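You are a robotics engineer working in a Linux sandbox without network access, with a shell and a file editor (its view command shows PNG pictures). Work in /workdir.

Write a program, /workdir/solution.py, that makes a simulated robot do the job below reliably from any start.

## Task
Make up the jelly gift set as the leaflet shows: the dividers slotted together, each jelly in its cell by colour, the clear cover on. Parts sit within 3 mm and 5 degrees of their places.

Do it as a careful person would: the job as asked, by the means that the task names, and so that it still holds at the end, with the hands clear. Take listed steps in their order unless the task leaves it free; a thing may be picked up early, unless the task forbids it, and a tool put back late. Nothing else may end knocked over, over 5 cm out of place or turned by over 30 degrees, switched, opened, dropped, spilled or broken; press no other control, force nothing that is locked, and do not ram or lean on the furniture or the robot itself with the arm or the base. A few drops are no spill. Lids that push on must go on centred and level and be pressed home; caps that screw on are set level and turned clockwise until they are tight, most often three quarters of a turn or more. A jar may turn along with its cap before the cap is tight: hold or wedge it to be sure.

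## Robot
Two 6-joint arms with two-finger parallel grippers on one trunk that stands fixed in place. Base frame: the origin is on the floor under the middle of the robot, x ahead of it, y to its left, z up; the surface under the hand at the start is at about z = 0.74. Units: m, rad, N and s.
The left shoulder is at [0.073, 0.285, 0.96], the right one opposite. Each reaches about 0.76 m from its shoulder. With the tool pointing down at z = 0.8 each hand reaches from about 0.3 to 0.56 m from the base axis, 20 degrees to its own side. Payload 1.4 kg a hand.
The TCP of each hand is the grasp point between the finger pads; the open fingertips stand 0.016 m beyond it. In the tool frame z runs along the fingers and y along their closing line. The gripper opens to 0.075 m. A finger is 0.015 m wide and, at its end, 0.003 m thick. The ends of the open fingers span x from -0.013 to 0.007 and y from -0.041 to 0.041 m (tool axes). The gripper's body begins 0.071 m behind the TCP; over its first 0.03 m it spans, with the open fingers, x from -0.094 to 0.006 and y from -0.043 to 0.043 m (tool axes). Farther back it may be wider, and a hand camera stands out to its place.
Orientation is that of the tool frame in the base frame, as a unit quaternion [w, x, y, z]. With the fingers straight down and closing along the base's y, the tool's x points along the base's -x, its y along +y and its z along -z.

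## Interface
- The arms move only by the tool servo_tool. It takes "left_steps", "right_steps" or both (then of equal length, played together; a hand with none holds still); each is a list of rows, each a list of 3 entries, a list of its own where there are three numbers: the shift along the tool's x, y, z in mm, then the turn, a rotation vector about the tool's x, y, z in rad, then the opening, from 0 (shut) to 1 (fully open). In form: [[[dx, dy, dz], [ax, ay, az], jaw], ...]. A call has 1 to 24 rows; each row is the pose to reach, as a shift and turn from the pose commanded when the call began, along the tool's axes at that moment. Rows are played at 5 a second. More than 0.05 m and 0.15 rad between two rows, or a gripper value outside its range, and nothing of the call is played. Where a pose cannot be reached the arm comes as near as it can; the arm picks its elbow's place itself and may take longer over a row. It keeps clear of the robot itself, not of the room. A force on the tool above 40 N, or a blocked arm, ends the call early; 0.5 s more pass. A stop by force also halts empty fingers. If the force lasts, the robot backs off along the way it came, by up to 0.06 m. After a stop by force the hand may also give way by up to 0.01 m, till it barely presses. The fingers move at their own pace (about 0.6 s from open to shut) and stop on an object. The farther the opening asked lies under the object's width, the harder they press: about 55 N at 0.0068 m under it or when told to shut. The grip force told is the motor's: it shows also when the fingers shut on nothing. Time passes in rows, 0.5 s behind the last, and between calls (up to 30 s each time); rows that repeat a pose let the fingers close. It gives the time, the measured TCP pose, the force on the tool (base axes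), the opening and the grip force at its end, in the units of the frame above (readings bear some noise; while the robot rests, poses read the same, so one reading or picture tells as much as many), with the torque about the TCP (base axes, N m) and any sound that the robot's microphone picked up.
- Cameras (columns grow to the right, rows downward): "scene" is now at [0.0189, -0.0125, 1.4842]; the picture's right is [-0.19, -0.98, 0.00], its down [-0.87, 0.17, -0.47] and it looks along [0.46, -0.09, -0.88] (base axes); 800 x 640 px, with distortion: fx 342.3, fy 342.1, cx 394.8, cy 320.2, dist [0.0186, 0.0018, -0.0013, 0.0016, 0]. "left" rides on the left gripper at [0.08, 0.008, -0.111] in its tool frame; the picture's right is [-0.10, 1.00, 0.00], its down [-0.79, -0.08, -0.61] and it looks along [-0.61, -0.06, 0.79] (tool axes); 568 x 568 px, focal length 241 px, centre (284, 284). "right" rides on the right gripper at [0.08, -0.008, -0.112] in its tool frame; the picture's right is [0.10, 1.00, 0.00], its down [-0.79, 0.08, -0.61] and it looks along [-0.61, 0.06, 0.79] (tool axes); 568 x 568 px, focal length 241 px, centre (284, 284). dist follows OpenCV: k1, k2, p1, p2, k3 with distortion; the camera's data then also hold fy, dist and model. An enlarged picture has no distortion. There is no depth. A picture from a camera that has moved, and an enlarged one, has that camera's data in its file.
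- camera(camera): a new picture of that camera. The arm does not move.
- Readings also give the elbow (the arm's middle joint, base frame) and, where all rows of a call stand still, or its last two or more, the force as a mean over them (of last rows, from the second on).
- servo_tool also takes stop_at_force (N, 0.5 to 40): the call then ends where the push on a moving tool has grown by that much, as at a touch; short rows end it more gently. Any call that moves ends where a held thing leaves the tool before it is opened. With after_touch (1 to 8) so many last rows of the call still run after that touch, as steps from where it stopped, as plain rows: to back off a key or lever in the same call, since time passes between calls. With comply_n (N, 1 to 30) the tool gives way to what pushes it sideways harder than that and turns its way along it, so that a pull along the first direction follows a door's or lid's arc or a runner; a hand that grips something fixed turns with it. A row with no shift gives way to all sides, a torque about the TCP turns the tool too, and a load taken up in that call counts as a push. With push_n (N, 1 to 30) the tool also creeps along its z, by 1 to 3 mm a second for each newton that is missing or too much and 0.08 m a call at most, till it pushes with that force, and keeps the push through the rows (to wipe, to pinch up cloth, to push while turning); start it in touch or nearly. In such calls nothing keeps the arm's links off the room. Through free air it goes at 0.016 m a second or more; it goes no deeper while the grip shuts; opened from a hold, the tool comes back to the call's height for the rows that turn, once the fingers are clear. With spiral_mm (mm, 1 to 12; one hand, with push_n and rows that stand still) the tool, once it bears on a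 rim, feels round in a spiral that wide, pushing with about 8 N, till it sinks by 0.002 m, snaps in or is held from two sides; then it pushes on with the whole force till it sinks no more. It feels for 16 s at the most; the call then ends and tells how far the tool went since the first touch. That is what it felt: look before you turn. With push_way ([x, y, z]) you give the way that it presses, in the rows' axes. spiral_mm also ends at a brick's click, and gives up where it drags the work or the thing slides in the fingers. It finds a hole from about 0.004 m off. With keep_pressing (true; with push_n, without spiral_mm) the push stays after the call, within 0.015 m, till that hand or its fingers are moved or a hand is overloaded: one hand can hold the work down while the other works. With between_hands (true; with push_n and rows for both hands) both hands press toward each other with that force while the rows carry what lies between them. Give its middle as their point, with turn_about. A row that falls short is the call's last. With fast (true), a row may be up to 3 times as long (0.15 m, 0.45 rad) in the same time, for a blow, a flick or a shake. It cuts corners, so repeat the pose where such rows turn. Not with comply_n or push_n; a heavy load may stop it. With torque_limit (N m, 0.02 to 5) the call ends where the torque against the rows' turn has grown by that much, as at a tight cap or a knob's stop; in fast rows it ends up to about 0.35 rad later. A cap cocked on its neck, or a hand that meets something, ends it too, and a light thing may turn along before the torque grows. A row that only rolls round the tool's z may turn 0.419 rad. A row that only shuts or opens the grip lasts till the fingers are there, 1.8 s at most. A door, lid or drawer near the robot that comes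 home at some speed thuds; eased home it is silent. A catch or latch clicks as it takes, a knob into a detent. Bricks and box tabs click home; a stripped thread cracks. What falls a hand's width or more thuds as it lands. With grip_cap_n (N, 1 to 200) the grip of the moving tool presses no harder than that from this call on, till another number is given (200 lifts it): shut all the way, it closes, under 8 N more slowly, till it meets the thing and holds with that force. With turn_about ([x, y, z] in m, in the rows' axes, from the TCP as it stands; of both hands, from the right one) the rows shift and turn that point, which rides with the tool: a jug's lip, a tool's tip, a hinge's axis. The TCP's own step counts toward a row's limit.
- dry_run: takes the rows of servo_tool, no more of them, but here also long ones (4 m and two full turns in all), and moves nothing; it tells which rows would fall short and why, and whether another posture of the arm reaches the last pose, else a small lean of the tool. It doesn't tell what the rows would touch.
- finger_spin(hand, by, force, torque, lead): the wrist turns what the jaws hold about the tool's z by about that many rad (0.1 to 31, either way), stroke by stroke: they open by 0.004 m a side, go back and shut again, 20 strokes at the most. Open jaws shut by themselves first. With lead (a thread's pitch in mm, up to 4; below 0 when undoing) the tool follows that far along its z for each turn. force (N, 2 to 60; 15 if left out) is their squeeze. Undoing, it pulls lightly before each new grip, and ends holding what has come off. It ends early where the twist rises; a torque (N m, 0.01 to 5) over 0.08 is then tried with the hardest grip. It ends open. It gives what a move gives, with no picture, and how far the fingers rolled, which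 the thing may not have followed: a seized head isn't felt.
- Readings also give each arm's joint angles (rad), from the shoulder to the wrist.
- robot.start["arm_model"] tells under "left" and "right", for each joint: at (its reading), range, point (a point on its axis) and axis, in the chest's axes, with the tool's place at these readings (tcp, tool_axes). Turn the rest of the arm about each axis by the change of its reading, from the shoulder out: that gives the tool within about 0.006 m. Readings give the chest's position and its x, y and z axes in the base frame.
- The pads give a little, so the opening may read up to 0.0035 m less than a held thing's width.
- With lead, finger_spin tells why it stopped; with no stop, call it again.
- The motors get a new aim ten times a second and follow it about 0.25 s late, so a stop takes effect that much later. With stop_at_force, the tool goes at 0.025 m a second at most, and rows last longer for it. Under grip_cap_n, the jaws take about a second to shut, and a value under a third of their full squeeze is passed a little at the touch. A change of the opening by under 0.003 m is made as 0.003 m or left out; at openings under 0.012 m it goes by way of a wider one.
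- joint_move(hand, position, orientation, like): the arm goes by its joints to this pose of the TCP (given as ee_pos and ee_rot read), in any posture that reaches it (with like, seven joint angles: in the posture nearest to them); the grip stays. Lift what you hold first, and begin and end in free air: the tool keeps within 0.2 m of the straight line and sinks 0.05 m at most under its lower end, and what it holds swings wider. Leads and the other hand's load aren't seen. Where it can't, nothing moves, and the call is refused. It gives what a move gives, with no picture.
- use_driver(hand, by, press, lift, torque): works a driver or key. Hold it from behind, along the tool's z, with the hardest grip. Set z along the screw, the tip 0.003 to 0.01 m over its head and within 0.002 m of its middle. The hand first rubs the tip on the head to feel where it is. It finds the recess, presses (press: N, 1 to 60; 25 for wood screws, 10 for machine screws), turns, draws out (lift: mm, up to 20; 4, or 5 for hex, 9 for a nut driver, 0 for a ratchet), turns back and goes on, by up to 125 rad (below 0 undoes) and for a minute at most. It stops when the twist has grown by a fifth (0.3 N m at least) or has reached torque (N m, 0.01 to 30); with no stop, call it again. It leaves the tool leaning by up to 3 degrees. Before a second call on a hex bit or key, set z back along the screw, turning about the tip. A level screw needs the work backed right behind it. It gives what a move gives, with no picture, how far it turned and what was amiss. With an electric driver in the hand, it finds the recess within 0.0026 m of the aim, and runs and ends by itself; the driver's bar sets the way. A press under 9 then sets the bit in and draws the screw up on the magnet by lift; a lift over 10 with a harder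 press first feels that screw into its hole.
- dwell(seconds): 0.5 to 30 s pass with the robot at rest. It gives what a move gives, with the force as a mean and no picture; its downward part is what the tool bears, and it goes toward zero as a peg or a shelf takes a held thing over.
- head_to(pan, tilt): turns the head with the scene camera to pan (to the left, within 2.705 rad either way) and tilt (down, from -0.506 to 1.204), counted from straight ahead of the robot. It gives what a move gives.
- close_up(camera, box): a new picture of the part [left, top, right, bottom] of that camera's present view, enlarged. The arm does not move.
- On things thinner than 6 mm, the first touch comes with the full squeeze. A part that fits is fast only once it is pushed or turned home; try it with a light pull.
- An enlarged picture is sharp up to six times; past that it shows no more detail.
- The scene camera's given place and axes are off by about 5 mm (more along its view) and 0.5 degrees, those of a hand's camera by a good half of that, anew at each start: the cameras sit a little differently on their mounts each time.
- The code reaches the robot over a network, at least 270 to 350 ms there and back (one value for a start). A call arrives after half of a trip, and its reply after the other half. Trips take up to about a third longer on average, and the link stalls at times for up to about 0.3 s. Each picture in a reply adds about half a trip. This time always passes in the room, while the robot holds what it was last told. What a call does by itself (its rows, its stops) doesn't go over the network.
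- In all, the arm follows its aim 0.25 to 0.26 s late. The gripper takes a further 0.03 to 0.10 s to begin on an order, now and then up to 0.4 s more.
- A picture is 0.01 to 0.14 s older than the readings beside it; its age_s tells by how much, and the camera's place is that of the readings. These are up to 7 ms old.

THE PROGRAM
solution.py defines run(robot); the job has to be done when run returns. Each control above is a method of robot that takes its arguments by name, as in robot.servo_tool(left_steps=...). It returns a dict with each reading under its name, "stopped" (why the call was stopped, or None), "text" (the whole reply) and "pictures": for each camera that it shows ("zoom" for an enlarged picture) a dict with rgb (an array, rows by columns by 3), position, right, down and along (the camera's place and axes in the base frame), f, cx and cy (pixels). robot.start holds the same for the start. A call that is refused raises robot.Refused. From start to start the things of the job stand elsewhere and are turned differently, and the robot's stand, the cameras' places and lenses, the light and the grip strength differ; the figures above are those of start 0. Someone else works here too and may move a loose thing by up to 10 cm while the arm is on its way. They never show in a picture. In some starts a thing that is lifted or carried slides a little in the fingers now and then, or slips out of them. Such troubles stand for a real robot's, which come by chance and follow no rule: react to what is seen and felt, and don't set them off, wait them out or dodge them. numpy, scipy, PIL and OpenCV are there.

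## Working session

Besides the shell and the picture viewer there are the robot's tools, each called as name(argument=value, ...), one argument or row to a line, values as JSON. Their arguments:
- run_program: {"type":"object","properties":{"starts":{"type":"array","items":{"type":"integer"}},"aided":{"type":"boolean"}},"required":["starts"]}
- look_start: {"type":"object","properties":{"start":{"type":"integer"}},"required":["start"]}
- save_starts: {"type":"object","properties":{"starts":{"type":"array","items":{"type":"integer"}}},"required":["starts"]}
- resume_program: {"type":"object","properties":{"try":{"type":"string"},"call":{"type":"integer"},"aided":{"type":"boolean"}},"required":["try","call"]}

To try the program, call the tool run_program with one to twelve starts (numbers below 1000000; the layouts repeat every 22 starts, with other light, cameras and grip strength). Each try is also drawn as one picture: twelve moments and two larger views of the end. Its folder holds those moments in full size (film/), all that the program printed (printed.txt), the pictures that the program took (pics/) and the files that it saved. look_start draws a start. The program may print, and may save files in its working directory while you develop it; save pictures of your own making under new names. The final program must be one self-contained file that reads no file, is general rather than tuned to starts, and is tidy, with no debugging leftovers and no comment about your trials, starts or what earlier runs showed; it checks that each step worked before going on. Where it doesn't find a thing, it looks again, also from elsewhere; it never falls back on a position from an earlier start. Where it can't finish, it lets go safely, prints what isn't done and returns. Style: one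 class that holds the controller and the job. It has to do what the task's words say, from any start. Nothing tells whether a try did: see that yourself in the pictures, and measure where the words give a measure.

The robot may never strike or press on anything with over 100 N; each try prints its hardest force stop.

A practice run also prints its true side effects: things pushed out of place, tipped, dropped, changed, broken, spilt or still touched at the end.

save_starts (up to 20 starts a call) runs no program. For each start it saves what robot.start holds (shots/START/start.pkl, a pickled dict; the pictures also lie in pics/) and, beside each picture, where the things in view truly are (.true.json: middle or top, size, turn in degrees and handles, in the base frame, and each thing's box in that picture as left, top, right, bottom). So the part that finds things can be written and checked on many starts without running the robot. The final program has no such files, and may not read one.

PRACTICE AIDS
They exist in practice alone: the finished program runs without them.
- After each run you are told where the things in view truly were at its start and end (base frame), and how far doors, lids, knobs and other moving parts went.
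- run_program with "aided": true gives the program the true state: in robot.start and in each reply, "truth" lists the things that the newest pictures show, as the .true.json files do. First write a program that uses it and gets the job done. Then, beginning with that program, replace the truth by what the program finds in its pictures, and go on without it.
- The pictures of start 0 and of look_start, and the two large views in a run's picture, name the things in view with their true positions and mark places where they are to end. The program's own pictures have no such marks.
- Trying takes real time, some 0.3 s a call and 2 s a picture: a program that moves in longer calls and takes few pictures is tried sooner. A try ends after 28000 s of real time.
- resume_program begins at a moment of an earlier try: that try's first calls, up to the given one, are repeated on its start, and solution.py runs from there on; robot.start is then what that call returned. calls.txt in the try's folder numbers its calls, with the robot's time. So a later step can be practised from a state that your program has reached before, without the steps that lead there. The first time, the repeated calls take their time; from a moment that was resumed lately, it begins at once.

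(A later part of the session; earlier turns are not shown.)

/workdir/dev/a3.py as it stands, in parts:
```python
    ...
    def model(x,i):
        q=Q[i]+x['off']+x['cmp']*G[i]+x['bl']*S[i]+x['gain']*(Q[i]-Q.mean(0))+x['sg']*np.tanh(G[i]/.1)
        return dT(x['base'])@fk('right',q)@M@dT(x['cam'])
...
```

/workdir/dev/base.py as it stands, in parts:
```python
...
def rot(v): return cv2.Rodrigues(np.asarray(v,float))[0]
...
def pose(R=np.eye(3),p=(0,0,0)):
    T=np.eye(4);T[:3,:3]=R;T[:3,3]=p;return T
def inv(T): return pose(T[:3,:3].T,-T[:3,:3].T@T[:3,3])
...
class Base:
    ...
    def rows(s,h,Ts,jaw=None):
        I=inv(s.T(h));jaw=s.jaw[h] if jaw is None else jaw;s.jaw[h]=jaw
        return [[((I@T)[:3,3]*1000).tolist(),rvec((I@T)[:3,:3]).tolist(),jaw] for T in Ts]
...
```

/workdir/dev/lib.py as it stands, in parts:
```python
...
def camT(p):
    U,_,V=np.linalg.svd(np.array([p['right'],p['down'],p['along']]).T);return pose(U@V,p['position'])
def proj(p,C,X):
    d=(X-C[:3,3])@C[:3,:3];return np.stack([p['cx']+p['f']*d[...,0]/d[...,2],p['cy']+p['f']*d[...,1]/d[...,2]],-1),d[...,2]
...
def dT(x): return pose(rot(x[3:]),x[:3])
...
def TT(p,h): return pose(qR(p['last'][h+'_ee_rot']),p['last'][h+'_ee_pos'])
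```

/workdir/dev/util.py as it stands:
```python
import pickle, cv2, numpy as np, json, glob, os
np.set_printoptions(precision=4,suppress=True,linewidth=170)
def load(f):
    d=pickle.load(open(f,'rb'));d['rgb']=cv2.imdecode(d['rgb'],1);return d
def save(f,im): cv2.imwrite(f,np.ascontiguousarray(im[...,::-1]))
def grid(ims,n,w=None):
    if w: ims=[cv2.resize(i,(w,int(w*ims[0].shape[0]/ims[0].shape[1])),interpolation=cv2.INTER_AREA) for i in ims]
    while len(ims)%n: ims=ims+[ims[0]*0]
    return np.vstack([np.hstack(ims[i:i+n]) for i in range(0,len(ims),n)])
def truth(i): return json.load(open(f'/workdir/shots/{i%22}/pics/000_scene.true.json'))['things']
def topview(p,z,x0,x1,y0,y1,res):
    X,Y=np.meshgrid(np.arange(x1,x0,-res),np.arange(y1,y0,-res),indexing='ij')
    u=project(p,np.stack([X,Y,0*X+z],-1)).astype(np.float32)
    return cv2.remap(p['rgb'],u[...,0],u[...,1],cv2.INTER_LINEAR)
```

View /workdir/v/a.png

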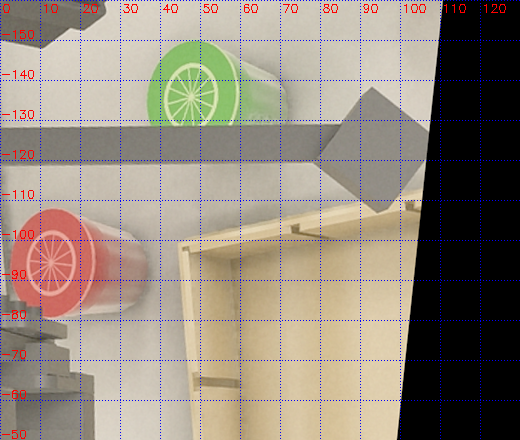

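```bash
cd /workdir
python3 -c "
exec(open('dev/lib.py').read())
def G(im): return (255*(im/255.)**.8).astype('uint8')
a=load('runs/006_start0/t4.pk')['rgb'];b=load('sv/7/tray.pk')['rgb'];c=load('sv/7/R2z.pk')['rgb'];d=load('sv/21/L2z.pk')['rgb'];print(a.shape,b.shape,c.shape,d.shape)
save('v/a.png',np.hstack([G(c),G(d),cv2.resize(b[200:484,516:800],(568,568),interpolation=cv2.INTER_CUBIC)]))
"
```

```text
(568, 568, 3) (640, 800, 3) (568, 568, 3) (568, 568, 3)
```

View /workdir/v/a.png

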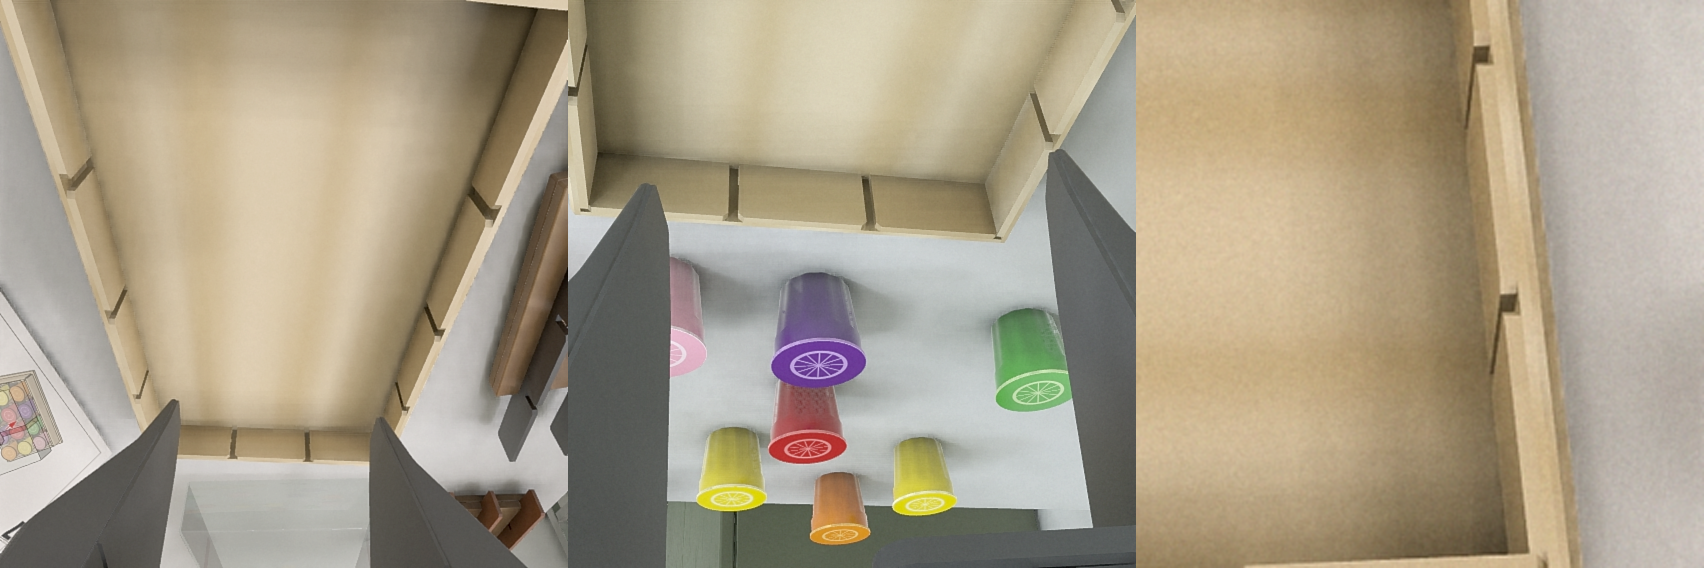

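```bash
cd /workdir; cat > dev/g1.py <<'EOF'
exec(open('dev/lib.py').read())
def samples(segs,step=.004):
    P=[];T=[];K=[]
    for k,(a,b) in segs:
        a=np.array(a,float);b=np.array(b,float);L=np.linalg.norm(b-a);n=max(1,int(round(L/step)))
        P.append(a+(b-a)*((np.arange(n)+.5)/n)[:,None]);T.append(np.tile((b-a)/L,(n,1)));K+=[k]*n
    return np.vstack(P),np.vstack(T),np.array(K)
from scipy.spatial import ConvexHull
def hull(V): return np.unique(ConvexHull(V).equations.round(9),axis=0)
def box(x,y,z): return hull([[a,b,c] for a in x for b in y for c in z])
def hidden(X,eye,solids,grow):
    h=np.zeros(len(X),bool)
    for S in solids:
        num=grow-(X@S[:,:3].T+S[:,3]);den=(eye-X)@S[:,:3].T+1e-12;t=num/den
        h|=np.where(den<0,t,0).max(1).clip(0)<np.where(den>0,t,1).min(1).clip(None,1)
    return h
def fingers(w):
    V=[[-.0055,0,.016],[.006,0,.016],[-.0055,.003,.016],[.006,.003,.016],[.006,.007,-.005],[-.027,.003,-.005],[.006,0,-.063],[.006,.027,-.063],[-.09,0,-.063],[-.09,.027,-.063]]
    return [hull(np.array(V)*[1,s,1]+[0,s*w/2,0]) for s in(1,-1)]+[box((-.094,.008),(-.05,.05),(-.17,-.061))]
def moved(S,T):
    A=S[:,:3]@T[:3,:3].T;return np.c_[A,S[:,3]-A@T[:3,3]]
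def prep(p):
    p['L']=cv2.GaussianBlur(np.log(p['rgb'].astype(np.float32)+12),(0,0),.8);return p
def measure(p,C,P,Tn,rng,extra=(),solids=(),thr=.012):
    # C: camera in object frame
    u,d=proj(p,C,P);u2,_=proj(p,C,P+Tn*1e-4);t=u2-u;ln=np.linalg.norm(t,axis=1);t/=ln[:,None]+1e-12;n=t[:,::-1]*[1,-1]
    H,W=p['rgb'].shape[:2]
    ok=(d>.02)&(u>3).all(1)&(u<[W-4,H-4]).all(1)&(ln*1e4*d/p['f']>.25)&~hidden(P,C[:3,3],solids,-.0002)&~hidden(P,C[:3,3],extra,.004)
    s=np.arange(-rng,rng+.1,.5)
    G=(u[:,None,None]+n[:,None,None]*s[None,:,None,None]+t[:,None,None]*np.array([-1.5,0,1.5])[None,None,:,None]).astype(np.float32)
    G=G.reshape(len(u),-1,2)
    I=cv2.remap(p['L'],G[...,0],G[...,1],cv2.INTER_CUBIC,borderMode=cv2.BORDER_REPLICATE).reshape(len(u),len(s),3,3).mean(2)
    g=np.linalg.norm(np.gradient(I,axis=1),axis=2)*2/3**.5
    pk=np.zeros(g.shape,bool);pk[:,1:-1]=(g[:,1:-1]>g[:,:-2])&(g[:,1:-1]>=g[:,2:])&(g[:,1:-1]>thr)
    sc=pk*g/(g+.03)*np.exp(-.5*(s/(rng*.6))**2);k=sc.argmax(1).clip(1,len(s)-2);i=np.arange(len(u));vis=ok.copy();ok&=sc.max(1)>0
    a,b,c=g[i,k-1],g[i,k],g[i,k+1];off=s[k]+.25*(a-c)/(a-2*b+c-1e-9)
    return ok,u+n*off[:,None],n,b,vis
def fitpose(p,C,model,extra=(),rngs=(16,12,8,5,3,3),sig=(.02,.1)):
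    P,Tn,K,S=model;C0=C
    for rng in rngs:
        ok,m,n,g,vis=measure(p,C,P,Tn,rng,[moved(e,C) for e in extra],S)
        r=least_squares(lambda x:np.r_[((proj(p,C@dT(x),P[ok])[0]-m[ok])*n[ok]).sum(1)/(rng/6),x[:3]/sig[0],x[3:]/sig[1]],np.zeros(6),loss='cauchy');C=C@dT(r.x)
    e=((proj(p,C,P)[0]-m)*n).sum(1)
    return C,(ok&(abs(e)<1)).sum()/max(1,vis.sum()),(ok,m,n,g,vis,e)
def draw(p,C,model,info):
    im=p['rgb'].copy();ok,m,n,g,vis,e=info;u=proj(p,C,model[0])[0]
    for a,o,v,ee in zip(u,ok,vis,e):
        if v: im[int(round(a[1])),int(round(a[0]))]=(0,255,0) if o and abs(ee)<1 else (255,0,0)
    return im
def occl(p):
    if p['cam']=='scene': return []
    T=inv(camT(p))@TT(p,p['cam']);return [moved(s,T) for s in fingers(p['last'][p['cam']+'_width'])]
def tray(g):
    g={k:v/1000 for k,v in g.items()};segs=[];S=[box((-.1195,.1195),(-.0925,.0925),(0,g['zf']))]
    for k in range(4):
        R=rot([0,0,k*np.pi/2]);d=.027*(k%2);o=.027-d   # wall at x = X-d, half length Y-o
        gs=[-.027,.027] if k%2==0 else [-.054,0,.054]
        def add(name,a,b): segs.append((name,(R@np.array(a)-R@[d,0,0],R@np.array(b)-R@[d,0,0])))
        def sol(V): S.append(hull((np.array(V)-[d,0,0])@R.T))
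        ends=[-.1065+o]+gs+[.1065-o]
        for i,(a,b) in enumerate(zip(ends,ends[1:])):
            add('inner',[g['xi'],a+.005,g['zt']],[g['xi'],b-.005,g['zt']])
            a+=g['gw']*(i>0);b-=g['gw']*(i<len(gs))
            sol([[x,y,z] for x in(g['xi'],.11) for y in(a,b) for z in(0,g['zt'])])
        for y in gs:
            for s in(-1,1): add('groove',[g['xi'],y+s*g['gw'],.009],[g['xi'],y+s*g['gw'],.029])
        L=.107-o
        add('outer',[g['xo'],-L,g['zt']],[g['xo'],L,g['zt']]);add('chamfer',[g['xw'],-L,g['zc']],[g['xw'],L,g['zc']])
        add('flange',[g['xf'],-L,g['zf']],[g['xf'],L,g['zf']]);add('foot',[g['xf'],-L,g['z0']],[g['xf'],L,g['z0']])
        add('wallfoot',[g['xw'],-L,g['zf']],[g['xw'],L,g['zf']]);add('floor',[g['xi'],-L+.01,g['zf']],[g['xi'],L-.01,g['zf']])
        sol([[x,y,z] for x,z in((.1095,0),(.1095,g['zt']),(g['xo'],g['zt']),(g['xw'],g['zc']),(g['xw'],0)) for y in(-x+o,x-o)])
    return (*samples(segs),S)
def geomfit(views,build,g,free,rounds=3):
    for it in range(rounds):
        M=build(g);rows=[];rhs=[];res={}
        dP=[(build({**g,k:g[k]+.01})[0]-M[0])/.01 for k in free]
        for v in views:
            p=v['p'];v['C'],v['q'],info=fitpose(p,v['C'],M,occl(p),(4,3));v['info']=info;ok,m,n,gr,vis,e=info;C=v['C']
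            for k in set(M[2]): res.setdefault(k,[]).append((vis&(M[2]==k)).sum());res.setdefault(k+'_ok',[]).append((ok&(abs(e)<1)&(M[2]==k)).sum())
            if v['q']<.4: continue
            f=lambda C,P:((proj(p,C,P[ok])[0]-m[ok])*n[ok]).sum(1);e0=f(C,M[0]);w=1/np.sqrt(1+(e0/1.)**2)
            Jp=np.array([(f(C@dT(np.eye(6)[i]*1e-6),M[0])-e0)/1e-6 for i in range(6)]).T*w[:,None]
            Jg=np.array([(f(C,M[0]+d*.01)-e0)/.01 for d in dP]).T*w[:,None]
            Q=np.linalg.qr(Jp)[0];rows.append(Jg-Q@(Q.T@Jg));rhs.append(e0*w-Q@(Q.T@(e0*w)))
        A=np.vstack(rows);b=np.concatenate(rhs);H=A.T@A+np.eye(len(free));d=-np.linalg.solve(H,A.T@b)
        for k,x in zip(free,d): g[k]+=x
        print({k:round(float(x),2) for k,x in g.items()},'rms',b.std().round(2),'q',np.mean([v['q'] for v in views]).round(2),len(rows))
    print('sd',dict(zip(free,np.sqrt(np.diag(np.linalg.inv(H))).round(2).tolist())));print({str(k):(int(sum(res[k])),round(float(sum(res[k+'_ok'])/max(1,sum(res[k]))),2)) for k in set(M[2])})
    return g
def objT(t,z=.74): return pose(rot([0,0,np.radians(t['yaw'])]),[*t['centre'][:2],z])
def multistart(p,C,M,n=14,s=(.005,.02),rngs=(16,10,6,4,3)):
    rng=np.random.default_rng(0);best=None;piv=inv(C)[:3,3]
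    for k in range(n):
        x=rng.normal(size=6)*np.repeat(s,3)*(k>0)
        r=fitpose(p,C@dT(x),M,occl(p),rngs)
        if r[2][4].sum()>60 and(best is None or r[1]>best[1]): best=r
        if best and best[1]>.7: break
    return best
EOF
cat > dev/g2.py <<'EOF'
exec(open('dev/g1.py').read())
g=dict(xi=106.5,zt=34.,gw=1.9,xo=111.5,xw=113.5,zc=31.,xf=119.5,zf=4.,z0=0.)
M=tray(g);views=[]
for i in range(0,22):
    for n in('tray','R1z','R2z','L2z','L2'):
        if i%2 and n!='tray': continue
        p=prep(load(f'sv/{i}/{n}.pk'));C=inv(objT(truth(i)[0]))@camT(p)
        r=multistart(p,C,M,8,(.003,.008) if n=='tray' else(.005,.02))
        if r and r[1]>.4: views.append(dict(p=p,C=r[0],n=(i,n)))
print(len(views))
g=geomfit(views,tray,g,['xi','gw','xo','xw','zc','zf','z0'],6)
pickle.dump([(v['n'],v['C'],v['q']) for v in views],open('dev/trayviews.pkl','wb'))
print([(v['n'],round(float(v['q']),2)) for v in views if v['q']<.7])
EOF
time python3 dev/g2.py
```

```text
63
{'xi': 106.48, 'zt': 34.0, 'gw': 1.88, 'xo': 111.54, 'xw': 113.55, 'zc': 30.91, 'xf': 119.5, 'zf': 4.27, 'z0': 0.05} rms 0.52 q 0.65 63
{'xi': 106.49, 'zt': 34.0, 'gw': 1.87, 'xo': 111.58, 'xw': 113.58, 'zc': 30.87, 'xf': 119.5, 'zf': 4.52, 'z0': 0.05} rms 0.51 q 0.65 63
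{'xi': 106.49, 'zt': 34.0, 'gw': 1.86, 'xo': 111.59, 'xw': 113.6, 'zc': 30.87, 'xf': 119.5, 'zf': 4.74, 'z0': 0.06} rms 0.51 q 0.66 63
{'xi': 106.49, 'zt': 34.0, 'gw': 1.85, 'xo': 111.6, 'xw': 113.6, 'zc': 30.87, 'xf': 119.5, 'zf': 4.93, 'z0': 0.07} rms 0.5 q 0.66 62
{'xi': 106.49, 'zt': 34.0, 'gw': 1.85, 'xo': 111.59, 'xw': 113.6, 'zc': 30.88, 'xf': 119.5, 'zf': 5.08, 'z0': 0.08} rms 0.5 q 0.67 63
{'xi': 106.48, 'zt': 34.0, 'gw': 1.85, 'xo': 111.59, 'xw': 113.6, 'zc': 30.89, 'xf': 119.5, 'zf': 5.19, 'z0': 0.09} rms 0.5 q 0.67 63
sd {'xi': 0.01, 'gw': 0.02, 'xo': 0.01, 'xw': 0.01, 'zc': 0.02, 'zf': 0.02, 'z0': 0.03}
{'wallfoot': (2845, 0.65), 'chamfer': (6300, 0.71), 'flange': (4782, 0.7), 'groove': (3736, 0.51), 'inner': (7816, 0.74), 'outer': (9339, 0.7), 'foot': (2951, 0.69), 'floor': (6176, 0.59)}
[((0, 'R1z'), 0.66), ((0, 'R2z'), 0.55), ((0, 'L2z'), 0.56), ((0, 'L2'), 0.64), ((1, 'tray'), 0.65), ((2, 'L2z'), 0.7), ((2, 'L2'), 0.49), ((4, 'R2z'), 0.42), ((5, 'tray'), 0.66), ((6, 'R1z'), 0.62), ((6, 'R2z'), 0.44), ((6, 'L2z'), 0.44), ((6, 'L2'), 0.58), ((7, 'tray'), 0.68), ((8, 'tray'), 0.65), ((8, 'R1z'), 0.5), ((9, 'tray'), 0.53), ((10, 'L2z'), 0.56), ((10, 'L2'), 0.58), ((12, 'tray'), 0.57), ((12, 'R1z'), 0.56), ((12, 'L2z'), 0.69), ((13, 'tray'), 0.49), ((14, 'R1z'), 0.63), ((14, 'R2z'), 0.6), ((14, 'L2z'), 0.58), ((16, 'tray'), 0.64), ((16, 'L2z'), 0.56), ((16, 'L2'), 0.66), ((17, 'tray'), 0.42), ((18, 'tray'), 0.68), ((18, 'R1z'), 0.51), ((18, 'L2z'), 0.69), ((19, 'tray'), 0.62), ((20, 'R1z'), 0.49), ((20, 'R2z'), 0.41), ((20, 'L2'), 0.7), ((21, 'tray'), 0.62)]
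real	1m2.859s
user	1m0.294s
sys	0m1.674s
```

```bash
cd /workdir && ls && ls dev && cat dev/base.py
```

```text
dev
pics
runs
shots
solution.py
start0
sv
v
a1.py
a2.py
a3.py
a4.py
a5.py
a6.py
base.py
e1.py
e2.py
e3.py
e4.py
g1.py
g2.py
k0.py
lib.py
t1.py
trayviews.pkl
util.py
import numpy as np, pickle, time
import cv2
from scipy.spatial.transform import Rotation as Rot
SIDE={'left':1.0,'right':-1.0}
QLO=np.array([-2.58,-1.535,0.30,-1.535,0.035,-2.059]);QHI=np.array([3.01,2.059,3.054,1.535,3.106,2.059])
def rot(v): return cv2.Rodrigues(np.asarray(v,float))[0]
def rvec(R): return Rot.from_matrix(R).as_rotvec()
def pose(R=np.eye(3),p=(0,0,0)):
    T=np.eye(4);T[:3,:3]=R;T[:3,3]=p;return T
def inv(T): return pose(T[:3,:3].T,-T[:3,:3].T@T[:3,3])
def qR(q): return Rot.from_quat([q[1],q[2],q[3],q[0]]).as_matrix()
DOWN=np.diag([-1.,1,-1])
def tool(p,az=0.,tilt=0.):
    return pose(rot([0,0,az])@rot([0,-tilt,0])@DOWN,p)
FORE=np.hypot(.245,.06);FA=np.arctan2(.06,.245)
def fk(h,q,frames=False):
    m=-SIDE[h]
    T=pose(rot([0,0,m*q[0]]),[.06,.3*SIDE[h],.96]);F=[T]
    T=T@pose(rot([0,q[1],0]),[.02,0,0]);F.append(T)
    T=T@pose(rot([0,q[2]-np.pi/2,0]),[0,0,.264]);F.append(T)
    T=T@pose(rot([0,q[3]-np.pi/2,0]),[.245,0,.06]);F.append(T)
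    T=T@pose(rot([-m*(q[4]-np.pi/2),0,0]),[0,0,-.074]);F.append(T)
    T=T@pose(rot([0,0,-m*q[5]]));F.append(T)
    T=T@pose(DOWN,[-.044,0,-.1663])
    return (T,F) if frames else T
def ik(h,T):
    m=-SIDE[h]
    C=T[:3,3]+T[:3,:3]@[-.044,0,-.1663]-[.06,.3*SIDE[h],.96]
    a=np.arctan2(C[1],C[0]);R=rot([0,0,-a])@T[:3,:3];z=R[:,2]
    tilt=np.arctan2(z[0],-z[2]);yaw=np.arcsin(np.clip(z[1],-1,1))
    wx=np.hypot(C[0],C[1])-.02-.074*np.sin(tilt);wz=C[2]+.074*np.cos(tilt)
    d=np.hypot(wx,wz);c=(d*d-.264**2-FORE**2)/(2*.264*FORE)
    if abs(c)>1: return None
    b=np.arccos(c)
    q2=np.arctan2(wx,wz)-np.arctan2(FORE*np.sin(b),.264+FORE*c);q3=b+FA
    M=(rot([0,-tilt,0])@rot([yaw,0,0])).T@R@DOWN
    q=np.array([m*a,q2,q3,np.pi-tilt-q2-q3,np.pi/2-m*yaw,-m*np.arctan2(M[1,0],M[0,0])])
    return q if (q>=QLO).all() and (q<=QHI).all() else None
class Base:
    def __init__(s,robot):
        s.r=robot;s.last=dict(robot.start);s.log=[];s.jaw={h:min(1,robot.start[h+'_width']/.075) for h in SIDE}
    def call(s,name,**kw):
        r=getattr(s.r,name)(**kw)
        s.last.update({k:v for k,v in r.items() if k not in('pictures',)})
        s.log.append((name,kw,{k:v for k,v in r.items() if k!='pictures'},{c:{k:v for k,v in p.items() if k!='rgb'} for c,p in r.get('pictures',{}).items()},dict(q={h:s.q(h) for h in SIDE})))
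        if r.get('stopped'): print('STOP',name,r['stopped'])
        return r
    def q(s,h): return np.delete(np.array(s.last[h+'_joint angles']),2)
    def T(s,h): return pose(qR(s.last[h+'_ee_rot']),s.last[h+'_ee_pos'])
    def rows(s,h,Ts,jaw=None):
        I=inv(s.T(h));jaw=s.jaw[h] if jaw is None else jaw;s.jaw[h]=jaw
        return [[((I@T)[:3,3]*1000).tolist(),rvec((I@T)[:3,:3]).tolist(),jaw] for T in Ts]
    def play(s,h,Ts,jaw=None,**kw):
        for i in range(0,len(Ts),24):
            r=s.call('servo_tool',**{h+'_steps':s.rows(h,Ts[i:i+24],jaw)},**kw)
            if r['stopped']: break
        return r
    def line(s,A,B,step=.03,turn=.12):
        w=rvec(A[:3,:3].T@B[:3,:3]);n=int(max(1,np.ceil(max(np.linalg.norm(B[:3,3]-A[:3,3])/step,np.linalg.norm(w)/turn))))
        return [pose(A[:3,:3]@rot(w*k/n),A[:3,3]+(B[:3,3]-A[:3,3])*k/n) for k in range(1,n+1)]
    def go(s,h,T,jaw=None,step=.03,hold=0,**kw):
        return s.play(h,s.line(s.T(h),T,step)+[T]*hold,jaw,**kw)
    def goq(s,h,T,jaw=None,hold=0):
        q0=s.q(h);q1=ik(h,T);n=1
        while True:
            Ts=[fk(h,q0+(q1-q0)*k/n) for k in range(n+1)]
            if all(np.linalg.norm(a[:3,3]-b[:3,3])<.04 and np.linalg.norm(rvec(a[:3,:3].T@b[:3,:3]))<.13 for a,b in zip(Ts,Ts[1:])): break
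            n+=1
        return s.play(h,Ts[1:]+[T]*hold,jaw)
    def pic(s,cam,name=None,box=None):
        r=s.call('camera',camera=cam) if box is None else s.call('close_up',camera=cam,box=[int(b) for b in box])
        p=list(r['pictures'].values())[0]
        if name:
            d=dict(p);d['rgb']=cv2.imencode('.png',p['rgb'])[1];d['last']={k:v for k,v in s.last.items() if k not in('pictures','text','arm_model')};d['cam']=cam
            pickle.dump(d,open(name+'.pk','wb'))
        return p
    def park(s):
        s.goq('left',tool([.25,.45,.98],.65))
        s.goq('right',tool([.16,-.54,.98],-1.1))
    def save(s): pickle.dump(s.log,open('log.pkl','wb'))
def project(p,X):
    d=np.asarray(X)-p['position'];z=d@p['along']
    return np.stack([p['cx']+p['f']*(d@p['right'])/z,p['cy']+p['f']*(d@p['down'])/z],-1)
def boxof(p,X):
    u=project(p,X);return np.r_[u.min(0),u.max(0)]
```

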